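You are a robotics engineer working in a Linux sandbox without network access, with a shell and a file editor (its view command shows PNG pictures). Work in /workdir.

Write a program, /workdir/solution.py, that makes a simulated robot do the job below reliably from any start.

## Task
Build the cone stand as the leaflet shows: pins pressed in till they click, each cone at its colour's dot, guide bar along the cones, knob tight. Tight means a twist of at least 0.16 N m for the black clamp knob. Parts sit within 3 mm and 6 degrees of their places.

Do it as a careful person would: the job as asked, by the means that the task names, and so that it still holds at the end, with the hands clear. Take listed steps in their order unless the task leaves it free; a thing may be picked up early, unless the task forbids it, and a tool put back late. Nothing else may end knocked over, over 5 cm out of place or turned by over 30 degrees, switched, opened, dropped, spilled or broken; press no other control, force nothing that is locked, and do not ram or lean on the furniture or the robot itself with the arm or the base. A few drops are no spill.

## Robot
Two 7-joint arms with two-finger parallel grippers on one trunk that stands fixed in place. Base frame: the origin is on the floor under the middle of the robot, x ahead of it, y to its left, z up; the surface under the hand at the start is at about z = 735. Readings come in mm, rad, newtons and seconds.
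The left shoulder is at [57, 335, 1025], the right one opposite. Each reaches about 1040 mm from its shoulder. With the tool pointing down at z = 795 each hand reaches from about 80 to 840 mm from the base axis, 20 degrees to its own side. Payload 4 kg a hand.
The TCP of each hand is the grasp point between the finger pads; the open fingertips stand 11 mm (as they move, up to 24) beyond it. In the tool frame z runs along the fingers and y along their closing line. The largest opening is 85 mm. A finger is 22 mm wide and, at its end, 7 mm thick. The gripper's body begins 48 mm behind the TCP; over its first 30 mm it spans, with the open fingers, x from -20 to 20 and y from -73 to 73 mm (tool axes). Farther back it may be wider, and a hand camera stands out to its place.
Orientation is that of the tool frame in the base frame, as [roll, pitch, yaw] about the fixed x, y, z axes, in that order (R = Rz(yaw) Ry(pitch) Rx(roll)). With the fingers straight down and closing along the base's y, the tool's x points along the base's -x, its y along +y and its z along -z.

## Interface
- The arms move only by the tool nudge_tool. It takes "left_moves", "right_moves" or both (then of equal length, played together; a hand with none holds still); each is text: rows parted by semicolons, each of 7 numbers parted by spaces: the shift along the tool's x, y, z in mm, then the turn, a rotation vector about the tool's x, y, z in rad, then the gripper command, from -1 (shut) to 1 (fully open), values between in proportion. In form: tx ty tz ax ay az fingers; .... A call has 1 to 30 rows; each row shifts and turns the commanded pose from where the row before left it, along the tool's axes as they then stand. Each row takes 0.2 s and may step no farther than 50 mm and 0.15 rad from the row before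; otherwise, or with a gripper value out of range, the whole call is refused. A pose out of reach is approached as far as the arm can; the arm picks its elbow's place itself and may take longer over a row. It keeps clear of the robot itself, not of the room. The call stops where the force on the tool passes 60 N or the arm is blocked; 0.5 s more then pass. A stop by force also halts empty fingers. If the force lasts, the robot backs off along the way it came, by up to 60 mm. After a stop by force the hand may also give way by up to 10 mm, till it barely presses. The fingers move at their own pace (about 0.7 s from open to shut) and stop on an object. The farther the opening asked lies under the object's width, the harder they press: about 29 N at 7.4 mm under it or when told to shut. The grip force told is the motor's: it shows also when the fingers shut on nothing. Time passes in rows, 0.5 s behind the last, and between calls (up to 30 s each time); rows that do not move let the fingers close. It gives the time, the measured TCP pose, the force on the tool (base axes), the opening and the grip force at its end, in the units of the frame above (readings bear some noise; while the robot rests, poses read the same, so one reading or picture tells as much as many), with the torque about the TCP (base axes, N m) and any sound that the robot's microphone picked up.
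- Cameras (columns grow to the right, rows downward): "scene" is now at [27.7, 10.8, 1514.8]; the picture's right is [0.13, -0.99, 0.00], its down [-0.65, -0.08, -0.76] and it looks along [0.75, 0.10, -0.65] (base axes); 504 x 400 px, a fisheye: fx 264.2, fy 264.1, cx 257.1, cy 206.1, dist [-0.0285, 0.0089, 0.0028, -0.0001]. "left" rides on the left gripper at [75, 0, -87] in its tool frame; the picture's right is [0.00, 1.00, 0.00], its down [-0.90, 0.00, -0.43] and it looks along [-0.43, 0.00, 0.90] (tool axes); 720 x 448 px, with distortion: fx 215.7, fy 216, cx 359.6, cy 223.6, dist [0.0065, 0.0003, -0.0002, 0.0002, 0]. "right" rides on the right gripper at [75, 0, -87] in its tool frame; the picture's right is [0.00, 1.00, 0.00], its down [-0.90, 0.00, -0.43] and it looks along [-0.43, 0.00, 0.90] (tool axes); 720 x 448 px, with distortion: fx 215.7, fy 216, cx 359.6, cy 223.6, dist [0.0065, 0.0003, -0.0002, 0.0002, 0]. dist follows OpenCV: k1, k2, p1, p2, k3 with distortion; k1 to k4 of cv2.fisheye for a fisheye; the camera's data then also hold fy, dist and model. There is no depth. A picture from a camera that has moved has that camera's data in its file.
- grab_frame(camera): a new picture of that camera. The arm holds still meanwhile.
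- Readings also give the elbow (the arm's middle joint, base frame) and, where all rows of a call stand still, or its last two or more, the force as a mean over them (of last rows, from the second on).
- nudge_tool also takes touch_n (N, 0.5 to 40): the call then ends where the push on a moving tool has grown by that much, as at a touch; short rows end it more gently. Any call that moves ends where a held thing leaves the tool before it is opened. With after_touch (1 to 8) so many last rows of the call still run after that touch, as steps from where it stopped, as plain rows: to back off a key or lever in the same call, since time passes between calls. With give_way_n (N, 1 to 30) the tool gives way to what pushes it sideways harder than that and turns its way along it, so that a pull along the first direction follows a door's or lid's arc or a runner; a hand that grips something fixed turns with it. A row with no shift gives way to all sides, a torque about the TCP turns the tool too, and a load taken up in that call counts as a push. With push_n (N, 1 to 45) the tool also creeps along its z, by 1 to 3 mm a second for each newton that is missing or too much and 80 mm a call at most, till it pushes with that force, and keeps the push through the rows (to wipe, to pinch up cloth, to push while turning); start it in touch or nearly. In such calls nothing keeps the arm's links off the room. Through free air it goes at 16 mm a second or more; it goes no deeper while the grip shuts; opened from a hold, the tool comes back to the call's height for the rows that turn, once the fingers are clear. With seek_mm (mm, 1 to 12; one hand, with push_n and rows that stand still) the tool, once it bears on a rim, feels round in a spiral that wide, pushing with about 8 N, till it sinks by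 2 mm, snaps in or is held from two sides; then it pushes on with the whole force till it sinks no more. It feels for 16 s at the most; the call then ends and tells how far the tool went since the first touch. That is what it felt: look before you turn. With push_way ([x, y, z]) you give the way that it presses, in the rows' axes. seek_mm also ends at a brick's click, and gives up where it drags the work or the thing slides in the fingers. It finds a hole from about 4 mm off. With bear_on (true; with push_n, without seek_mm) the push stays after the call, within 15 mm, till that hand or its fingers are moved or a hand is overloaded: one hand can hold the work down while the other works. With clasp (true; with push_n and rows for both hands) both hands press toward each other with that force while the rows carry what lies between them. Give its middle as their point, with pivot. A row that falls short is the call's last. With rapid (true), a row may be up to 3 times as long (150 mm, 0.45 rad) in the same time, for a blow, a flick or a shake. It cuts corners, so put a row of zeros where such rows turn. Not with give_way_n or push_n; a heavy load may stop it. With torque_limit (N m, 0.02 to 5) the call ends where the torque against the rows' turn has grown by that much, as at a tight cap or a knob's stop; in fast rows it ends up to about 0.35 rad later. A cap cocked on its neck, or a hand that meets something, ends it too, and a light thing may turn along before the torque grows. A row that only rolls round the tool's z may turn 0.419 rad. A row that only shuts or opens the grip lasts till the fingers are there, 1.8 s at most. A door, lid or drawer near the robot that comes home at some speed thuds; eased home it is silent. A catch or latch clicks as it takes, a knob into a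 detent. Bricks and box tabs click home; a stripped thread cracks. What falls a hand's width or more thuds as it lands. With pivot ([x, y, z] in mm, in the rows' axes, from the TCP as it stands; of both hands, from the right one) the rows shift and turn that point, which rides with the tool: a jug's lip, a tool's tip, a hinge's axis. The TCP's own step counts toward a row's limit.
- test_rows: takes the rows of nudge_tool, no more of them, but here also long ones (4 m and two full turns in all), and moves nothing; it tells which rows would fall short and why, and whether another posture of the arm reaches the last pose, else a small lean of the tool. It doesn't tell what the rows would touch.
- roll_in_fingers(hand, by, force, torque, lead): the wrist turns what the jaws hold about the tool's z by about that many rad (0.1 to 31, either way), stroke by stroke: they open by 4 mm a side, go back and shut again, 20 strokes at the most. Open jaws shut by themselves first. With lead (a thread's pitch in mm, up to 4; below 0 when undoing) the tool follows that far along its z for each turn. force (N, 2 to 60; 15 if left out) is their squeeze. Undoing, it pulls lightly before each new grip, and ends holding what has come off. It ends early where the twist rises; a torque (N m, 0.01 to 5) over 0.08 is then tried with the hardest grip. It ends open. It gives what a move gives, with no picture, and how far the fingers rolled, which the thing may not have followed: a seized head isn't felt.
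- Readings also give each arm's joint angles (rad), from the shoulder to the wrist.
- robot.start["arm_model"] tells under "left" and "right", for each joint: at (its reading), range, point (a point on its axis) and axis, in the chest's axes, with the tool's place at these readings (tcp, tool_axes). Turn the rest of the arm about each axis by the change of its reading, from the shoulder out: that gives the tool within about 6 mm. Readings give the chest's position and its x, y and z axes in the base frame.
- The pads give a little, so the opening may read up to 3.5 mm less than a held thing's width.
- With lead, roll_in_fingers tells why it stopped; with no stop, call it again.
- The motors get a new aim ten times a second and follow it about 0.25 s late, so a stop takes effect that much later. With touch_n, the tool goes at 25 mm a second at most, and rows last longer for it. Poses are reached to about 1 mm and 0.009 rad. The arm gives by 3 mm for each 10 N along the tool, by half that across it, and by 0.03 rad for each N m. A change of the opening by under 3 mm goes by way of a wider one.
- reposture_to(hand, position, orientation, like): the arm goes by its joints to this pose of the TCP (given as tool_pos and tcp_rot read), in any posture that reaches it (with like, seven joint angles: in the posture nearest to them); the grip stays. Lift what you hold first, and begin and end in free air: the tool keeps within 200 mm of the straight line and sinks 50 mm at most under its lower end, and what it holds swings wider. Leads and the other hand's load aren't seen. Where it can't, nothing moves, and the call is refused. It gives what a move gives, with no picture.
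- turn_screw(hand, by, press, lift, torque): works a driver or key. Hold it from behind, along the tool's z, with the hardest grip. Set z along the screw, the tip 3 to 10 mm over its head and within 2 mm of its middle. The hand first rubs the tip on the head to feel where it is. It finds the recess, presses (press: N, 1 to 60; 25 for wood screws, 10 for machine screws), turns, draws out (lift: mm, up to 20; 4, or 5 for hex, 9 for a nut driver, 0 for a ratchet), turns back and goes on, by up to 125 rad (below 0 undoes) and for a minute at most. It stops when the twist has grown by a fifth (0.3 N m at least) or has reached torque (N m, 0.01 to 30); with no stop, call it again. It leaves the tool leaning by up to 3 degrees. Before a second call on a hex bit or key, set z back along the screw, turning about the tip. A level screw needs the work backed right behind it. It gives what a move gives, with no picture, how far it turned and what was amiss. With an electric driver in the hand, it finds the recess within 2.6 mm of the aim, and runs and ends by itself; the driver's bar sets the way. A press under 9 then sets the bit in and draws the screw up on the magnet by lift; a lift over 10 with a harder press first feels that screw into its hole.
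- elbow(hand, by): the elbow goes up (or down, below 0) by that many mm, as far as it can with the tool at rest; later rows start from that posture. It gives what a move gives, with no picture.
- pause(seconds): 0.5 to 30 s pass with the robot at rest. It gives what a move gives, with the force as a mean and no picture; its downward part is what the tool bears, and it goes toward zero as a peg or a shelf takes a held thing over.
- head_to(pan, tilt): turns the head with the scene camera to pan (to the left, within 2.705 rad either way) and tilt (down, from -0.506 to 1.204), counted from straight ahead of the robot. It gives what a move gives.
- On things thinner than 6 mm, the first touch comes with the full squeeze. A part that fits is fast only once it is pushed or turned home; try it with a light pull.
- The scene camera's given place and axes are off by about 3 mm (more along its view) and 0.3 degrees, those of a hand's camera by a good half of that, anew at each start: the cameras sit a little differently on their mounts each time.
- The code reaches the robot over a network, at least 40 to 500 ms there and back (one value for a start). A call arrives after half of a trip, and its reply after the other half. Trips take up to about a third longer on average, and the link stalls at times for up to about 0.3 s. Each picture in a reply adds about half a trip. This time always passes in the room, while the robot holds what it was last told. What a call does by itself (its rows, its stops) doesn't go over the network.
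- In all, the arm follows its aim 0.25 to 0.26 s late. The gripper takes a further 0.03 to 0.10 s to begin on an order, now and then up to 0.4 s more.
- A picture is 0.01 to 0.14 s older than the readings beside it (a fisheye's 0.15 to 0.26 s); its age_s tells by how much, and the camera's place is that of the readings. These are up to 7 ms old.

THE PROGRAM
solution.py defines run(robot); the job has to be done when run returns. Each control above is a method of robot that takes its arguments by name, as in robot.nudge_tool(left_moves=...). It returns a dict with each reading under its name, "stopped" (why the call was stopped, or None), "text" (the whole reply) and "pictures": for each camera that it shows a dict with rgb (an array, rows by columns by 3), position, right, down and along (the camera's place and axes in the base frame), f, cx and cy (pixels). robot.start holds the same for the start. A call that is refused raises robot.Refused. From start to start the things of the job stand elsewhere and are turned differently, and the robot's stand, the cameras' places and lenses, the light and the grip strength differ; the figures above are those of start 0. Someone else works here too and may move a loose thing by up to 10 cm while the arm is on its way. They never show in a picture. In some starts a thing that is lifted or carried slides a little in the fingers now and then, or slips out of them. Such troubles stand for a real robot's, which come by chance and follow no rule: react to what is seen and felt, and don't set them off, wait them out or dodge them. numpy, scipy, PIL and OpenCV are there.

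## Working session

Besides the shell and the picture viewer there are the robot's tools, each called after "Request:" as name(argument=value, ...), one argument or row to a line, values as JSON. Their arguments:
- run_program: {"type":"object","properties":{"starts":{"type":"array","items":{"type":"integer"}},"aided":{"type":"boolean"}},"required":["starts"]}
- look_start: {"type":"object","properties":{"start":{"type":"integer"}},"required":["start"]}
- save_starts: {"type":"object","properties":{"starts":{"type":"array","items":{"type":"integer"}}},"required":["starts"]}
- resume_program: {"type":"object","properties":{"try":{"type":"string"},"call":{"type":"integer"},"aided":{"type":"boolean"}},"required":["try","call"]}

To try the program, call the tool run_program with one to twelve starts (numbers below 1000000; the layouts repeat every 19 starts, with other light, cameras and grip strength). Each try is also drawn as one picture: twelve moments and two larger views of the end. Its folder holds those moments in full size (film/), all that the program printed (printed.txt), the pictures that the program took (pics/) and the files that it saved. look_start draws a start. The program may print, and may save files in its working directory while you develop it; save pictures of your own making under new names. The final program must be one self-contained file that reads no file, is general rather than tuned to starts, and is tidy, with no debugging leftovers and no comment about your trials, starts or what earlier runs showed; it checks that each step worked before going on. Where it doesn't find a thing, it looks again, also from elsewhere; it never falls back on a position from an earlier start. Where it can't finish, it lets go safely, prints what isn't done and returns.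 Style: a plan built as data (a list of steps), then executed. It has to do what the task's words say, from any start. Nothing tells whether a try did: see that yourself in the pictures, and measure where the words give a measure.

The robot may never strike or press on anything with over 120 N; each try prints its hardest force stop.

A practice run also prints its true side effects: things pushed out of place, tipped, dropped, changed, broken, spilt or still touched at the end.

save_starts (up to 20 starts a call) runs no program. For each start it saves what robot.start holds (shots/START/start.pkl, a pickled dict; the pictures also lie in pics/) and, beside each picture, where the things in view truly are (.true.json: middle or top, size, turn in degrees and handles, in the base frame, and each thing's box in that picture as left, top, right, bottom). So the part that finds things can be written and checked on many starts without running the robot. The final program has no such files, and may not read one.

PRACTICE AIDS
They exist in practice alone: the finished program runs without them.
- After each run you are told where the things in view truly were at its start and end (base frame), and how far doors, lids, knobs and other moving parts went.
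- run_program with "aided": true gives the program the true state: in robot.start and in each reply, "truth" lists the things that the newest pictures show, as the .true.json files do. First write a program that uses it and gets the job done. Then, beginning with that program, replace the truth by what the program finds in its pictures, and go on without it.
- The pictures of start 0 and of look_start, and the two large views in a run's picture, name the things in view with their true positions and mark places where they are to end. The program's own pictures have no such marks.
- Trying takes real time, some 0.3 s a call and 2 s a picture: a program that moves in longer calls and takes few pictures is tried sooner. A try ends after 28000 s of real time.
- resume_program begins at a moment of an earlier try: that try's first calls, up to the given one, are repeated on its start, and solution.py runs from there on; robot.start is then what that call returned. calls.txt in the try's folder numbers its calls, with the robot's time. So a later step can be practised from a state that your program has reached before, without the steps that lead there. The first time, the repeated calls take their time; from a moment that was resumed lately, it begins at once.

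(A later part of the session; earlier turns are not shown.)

Request:
run_program(
  starts=[271,272,273,275],
)

```text
start 271: the program ran to its end; ended at 1496 s after 515 calls; force stops 0; side effects: none; picture: runs/030_start271/film.png
truly, at the start (base frame, mm): cone stand base middle [482.0, 73.0, 751.0], turned 90.0 degrees; grey felt pad middle [353.0, 397.0, 747.0], turned -13.0 degrees; white cone insert middle [229.0, -48.0, 758.0], turned -4.0 degrees; yellow overlock cone middle [482.0, -155.0, 789.0], turned -173.0 degrees; grey felt pad middle [528.0, 409.0, 747.0], turned -29.0 degrees; white cone insert middle [238.0, -103.0, 758.0], turned 116.0 degrees; green overlock cone middle [434.0, 478.0, 789.0], turned -166.0 degrees; grey felt pad middle [409.0, -310.0, 747.0], turned -8.0 degrees; white cone insert middle [389.0, 323.0, 758.0], turned 150.0 degrees; red overlock cone middle [511.0, -352.0, 789.0], turned -95.0 degrees; grey felt pad middle [370.0, -235.0, 747.0], turned -90.0 degrees; white cone insert middle [202.0, 450.0, 758.0], turned 81.0 degrees; blue overlock cone middle [529.0, 298.0, 789.0], turned -14.0 degrees; black lower mast middle [265.0, -252.0, 804.0], turned -90.0 degrees; silver upper mast middle [265.0, -198.0, 806.0], turned -90.0 degrees; thread guide bar middle [340.0, 40.0, 747.0], turned -90.0 degrees
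truly, at the end (base frame, mm): cone stand base middle [482.0, 73.0, 751.0], turned 90.0 degrees; grey felt pad middle [482.0, 128.0, 767.0], turned -43.0 degrees; yellow overlock cone middle [482.0, -61.0, 821.0], turned -173.0 degrees; grey felt pad middle [482.0, 208.0, 767.0], turned -74.0 degrees; green overlock cone middle [482.0, 18.0, 821.0], turned 133.0 degrees; grey felt pad middle [482.0, 18.0, 767.0], turned -7.0 degrees; red overlock cone middle [483.0, 128.0, 821.0], turned -95.0 degrees; grey felt pad middle [483.0, -62.0, 767.0], turned -30.0 degrees; blue overlock cone middle [481.0, 207.0, 821.0], turned -59.0 degrees; black lower mast middle [482.0, 73.0, 802.0], turned 0.0 degrees; silver upper mast middle [482.0, 73.0, 899.0], turned -87.0 degrees; thread guide bar middle [482.0, 73.0, 937.0], turned -89.0 degrees; black clamp knob middle [482.0, 73.0, 952.0], turned 12.0 degrees; mast holder middle [265.0, -225.0, 752.0], turned -90.0 degrees
The cone stand is built.

start 272: the program ran to its end; ended at 1435 s after 494 calls; force stops 0; side effects: none; picture: runs/030_start272/film.png
truly, at the start (base frame, mm): cone stand base middle [557.0, 81.0, 751.0], turned -93.0 degrees; grey felt pad middle [421.0, 529.0, 741.0], turned -49.0 degrees; white cone insert middle [270.0, -86.0, 758.0], turned -23.0 degrees; yellow overlock cone middle [622.0, -268.0, 787.0], turned -47.0 degrees; grey felt pad middle [326.0, 287.0, 747.0], turned -136.0 degrees; white cone insert middle [249.0, -270.0, 758.0], turned 100.0 degrees; green overlock cone middle [622.0, 389.0, 787.0], turned -72.0 degrees; grey felt pad middle [515.0, -260.0, 747.0], turned 112.0 degrees; white cone insert middle [368.0, 441.0, 758.0], turned -80.0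 degrees; red overlock cone middle [482.0, -346.0, 789.0], turned -76.0 degrees; grey felt pad middle [419.0, -167.0, 747.0], turned 29.0 degrees; white cone insert middle [253.0, 410.0, 758.0], turned -169.0 degrees; blue overlock cone middle [492.0, 333.0, 789.0], turned -171.0 degrees; black lower mast middle [315.0, -252.0, 804.0], turned -90.0 degrees; silver upper mast middle [315.0, -198.0, 806.0], turned -90.0 degrees; thread guide bar middle [400.0, 55.0, 747.0], turned -77.0 degrees
truly, at the end (base frame, mm): cone stand base middle [557.0, 81.0, 751.0], turned -93.0 degrees; grey felt pad middle [561.0, 136.0, 767.0], turned -48.0 degrees; yellow overlock cone middle [565.0, 216.0, 821.0], turned 0.0 degrees; grey felt pad middle [565.0, 216.0, 767.0], turned -135.0 degrees; green overlock cone middle [560.0, 137.0, 821.0], turned -116.0 degrees; grey felt pad middle [554.0, 26.0, 767.0], turned 112.0 degrees; red overlock cone middle [555.0, 26.0, 821.0], turned -76.0 degrees; grey felt pad middle [550.0, -53.0, 767.0], turned 29.0 degrees; blue overlock cone middle [550.0, -54.0, 821.0], turned 144.0 degrees; black lower mast middle [557.0, 81.0, 802.0], turned -5.0 degrees; silver upper mast middle [557.0, 81.0, 899.0], turned -91.0 degrees; thread guide bar middle [557.0, 81.0, 937.0], turned -94.0 degrees; black clamp knob middle [557.0, 81.0, 952.0], turned 97.0 degrees; mast holder middle [315.0, -225.0, 752.0], turned -90.0 degrees
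insert at -55 mm: the insert has slid to its end in the right hand
knob tight: the base is not where it was
The cone stand is built.

start 273: the program ran to its end; ended at 1549 s after 532 calls; force stops 0; side effects: none; picture: runs/030_start273/film.png
truly, at the start (base frame, mm): cone stand base middle [540.0, 40.0, 751.0], turned -90.0 degrees; grey felt pad middle [517.0, 315.0, 747.0], turned -88.0 degrees; white cone insert middle [287.0, 23.0, 756.0], turned 77.0 degrees; yellow overlock cone middle [575.0, -282.0, 789.0], turned -75.0 degrees; grey felt pad middle [368.0, 332.0, 747.0], turned 51.0 degrees; white cone insert middle [287.0, -270.0, 756.0], turned 97.0 degrees; green overlock cone middle [511.0, 473.0, 789.0], turned -26.0 degrees; grey felt pad middle [675.0, -211.0, 744.0], turned 91.0 degrees; white cone insert middle [641.0, 89.0, 758.0], turned 89.0 degrees; red overlock cone middle [600.0, -474.0, 759.0], turned -3.0 degrees; grey felt pad middle [344.0, -88.0, 747.0], turned 30.0 degrees; white cone insert middle [521.0, 388.0, 758.0], turned -114.0 degrees; blue overlock cone middle [653.0, 348.0, 789.0], turned -147.0 degrees; black lower mast middle [365.0, -252.0, 804.0], turned -90.0 degrees; silver upper mast middle [365.0, -198.0, 806.0], turned -90.0 degrees; thread guide bar middle [440.0, 40.0, 747.0], turned -90.0 degrees
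truly, at the end (base frame, mm): cone stand base middle [540.0, 40.0, 751.0], turned -90.0 degrees; grey felt pad middle [541.0, 175.0, 767.0], turned -88.0 degrees; yellow overlock cone middle [541.0, 174.0, 821.0], turned -75.0 degrees; grey felt pad middle [540.0, 96.0, 767.0], turned -1.0 degrees; green overlock cone middle [540.0, 94.0, 821.0], turned -86.0 degrees; grey felt pad middle [540.0, -95.0, 767.0], turned 112.0 degrees; red overlock cone middle [541.0, -14.0, 821.0], turned 150.0 degrees; grey felt pad middle [540.0, -15.0, 767.0], turned 30.0 degrees; blue overlock cone middle [540.0, -94.0, 821.0], turned 171.0 degrees; black lower mast middle [540.0, 40.0, 802.0], turned -2.0 degrees; silver upper mast middle [540.0, 40.0, 899.0], turned -88.0 degrees; thread guide bar middle [540.0, 40.0, 937.0], turned -90.0 degrees; black clamp knob middle [540.0, 40.0, 952.0], turned -131.0 degrees; mast holder middle [365.0, -225.0, 752.0], turned -90.0 degrees
blue cone at its dot: the base is not where it was
The cone stand is built.

start 275: the program ran to its end; ended at 1492 s after 525 calls; force stops 0; side effects: none; picture: runs/030_start275/film.png
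truly, at the start (base frame, mm): cone stand base middle [590.0, -60.0, 751.0], turned -90.0 degrees; grey felt pad middle [729.0, 213.0, 744.0], turned -77.0 degrees; white cone insert middle [502.0, -256.0, 758.0], turned 18.0 degrees; yellow overlock cone middle [692.0, -373.0, 789.0], turned 174.0 degrees; grey felt pad middle [501.0, 392.0, 745.0], turned 156.0 degrees; white cone insert middle [608.0, -273.0, 758.0], turned 43.0 degrees; green overlock cone middle [648.0, 332.0, 789.0], turned 34.0 degrees; grey felt pad middle [494.0, -502.0, 747.0], turned 79.0 degrees; white cone insert middle [620.0, 452.0, 752.0], turned 102.0 degrees; red overlock cone middle [680.0, -467.0, 789.0], turned -44.0 degrees; grey felt pad middle [586.0, -475.0, 747.0], turned -33.0 degrees; white cone insert middle [543.0, 261.0, 758.0], turned 178.0 degrees; blue overlock cone middle [612.0, 183.0, 789.0], turned 57.0 degrees; black lower mast middle [415.0, -352.0, 804.0], turned -90.0 degrees; silver upper mast middle [415.0, -298.0, 806.0], turned -90.0 degrees; thread guide bar middle [490.0, -60.0, 747.0], turned -90.0 degrees
truly, at the end (base frame, mm): cone stand base middle [590.0, -60.0, 751.0], turned -90.0 degrees; grey felt pad middle [590.0, -115.0, 767.0], turned -132.0 degrees; yellow overlock cone middle [591.0, 75.0, 821.0], turned 174.0 degrees; grey felt pad middle [590.0, 75.0, 767.0], turned 162.0 degrees; green overlock cone middle [591.0, -5.0, 821.0], turned -11.0 degrees; grey felt pad middle [590.0, -5.0, 767.0], turned 172.0 degrees; red overlock cone middle [590.0, -115.0, 821.0], turned -44.0 degrees; grey felt pad middle [590.0, -195.0, 767.0], turned 133.0 degrees; blue overlock cone middle [591.0, -195.0, 821.0], turned 58.0 degrees; black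 lower mast middle [590.0, -60.0, 802.0], turned -3.0 degrees; silver upper mast middle [590.0, -60.0, 899.0], turned -89.0 degrees; thread guide bar middle [590.0, -59.0, 937.0], turned -91.0 degrees; black clamp knob middle [590.0, -60.0, 952.0], turned -173.0 degrees; mast holder middle [415.0, -325.0, 752.0], turned -90.0 degrees
The cone stand is built.
```

```bash
cd /workdir; cmp solution.py tmp/final_030.py && echo same; timeout 40 python - <<'EOF'
import cv2,glob,numpy as np
ims=[]
for d in sorted(glob.glob('runs/026_*')+glob.glob('runs/030_*')):
    f=sorted(glob.glob(d+'/pics/*.png'))[-1]; im=cv2.resize(cv2.imread(f),(540,336)); cv2.putText(im,d[-3:],(5,22),0,.8,(0,0,255),2); ims.append(im)
cv2.imwrite('tmp/o.png',np.vstack([np.hstack(ims[i:i+3]) for i in range(0,12,3)]))
EOF
```

```text
same
```

View /workdir/tmp/o.png

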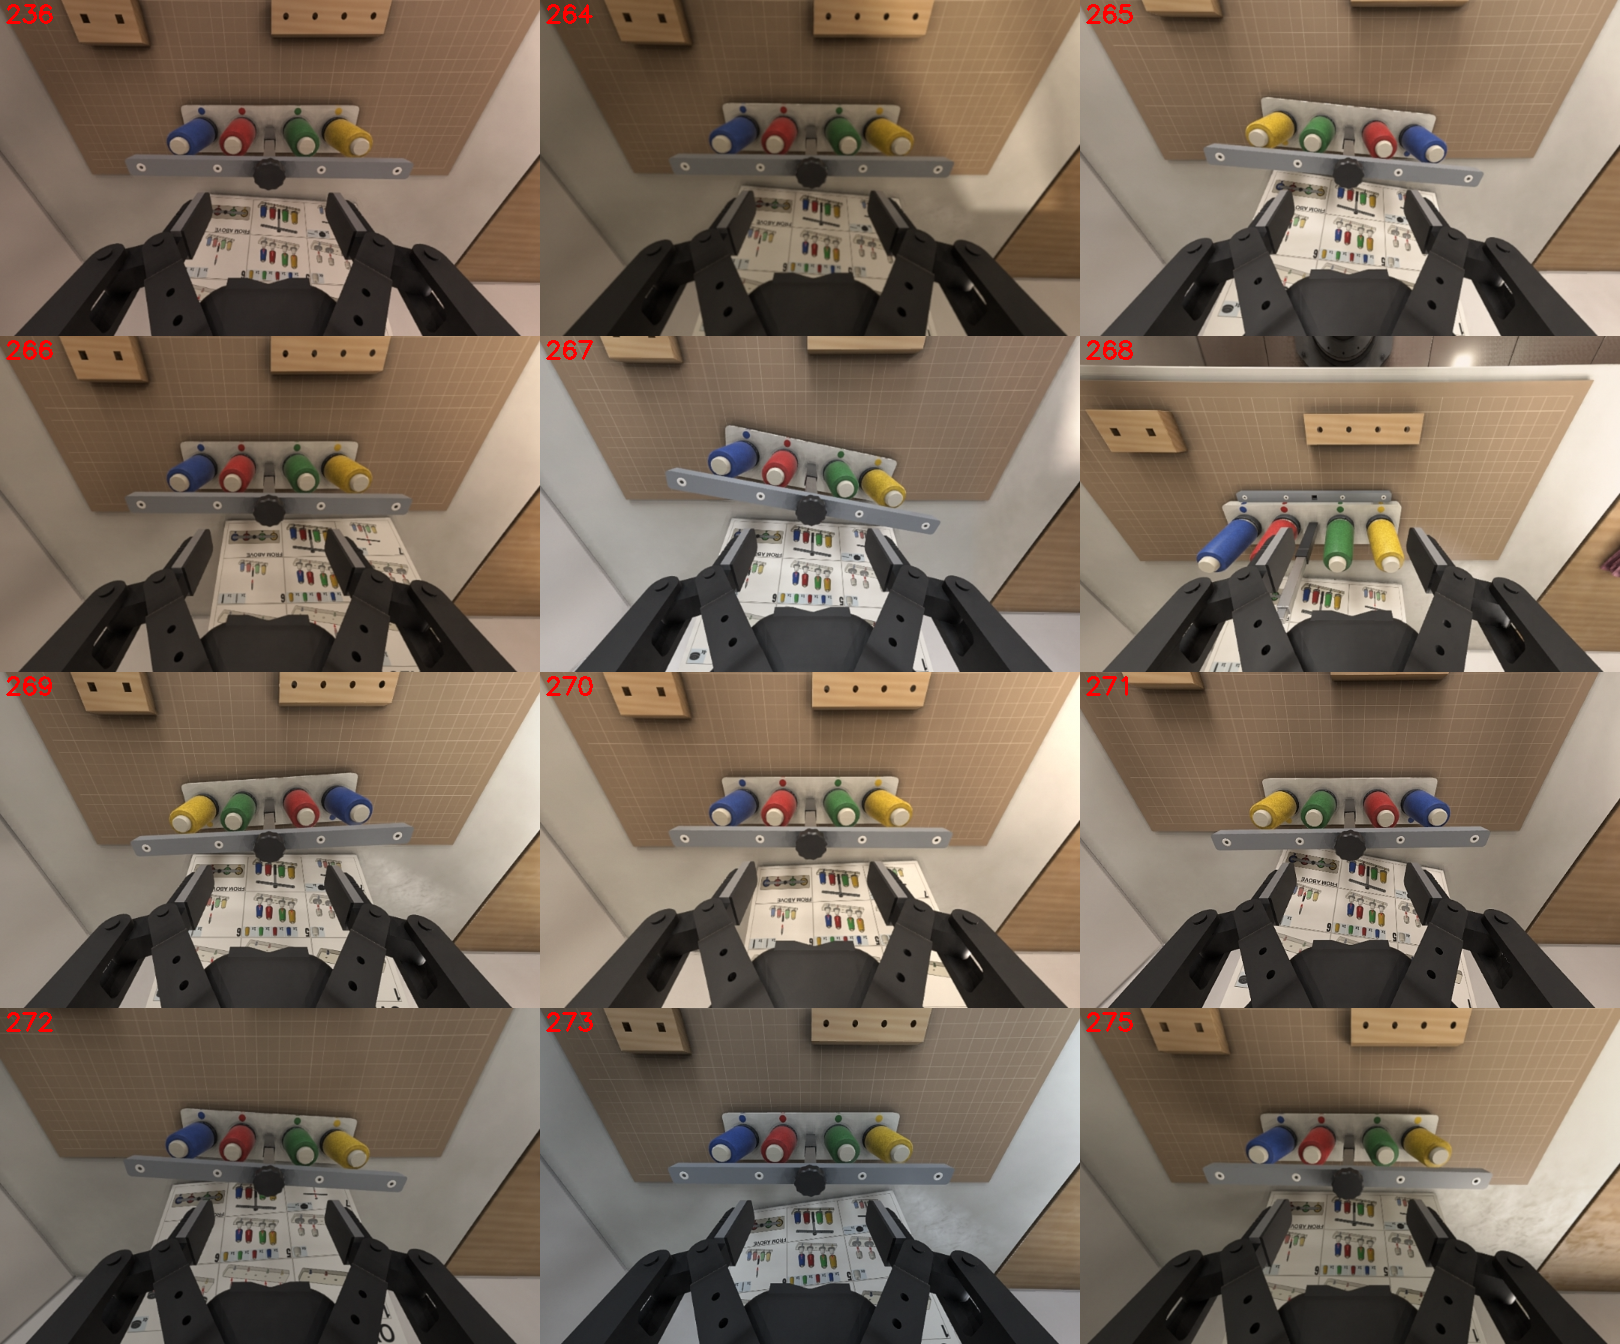

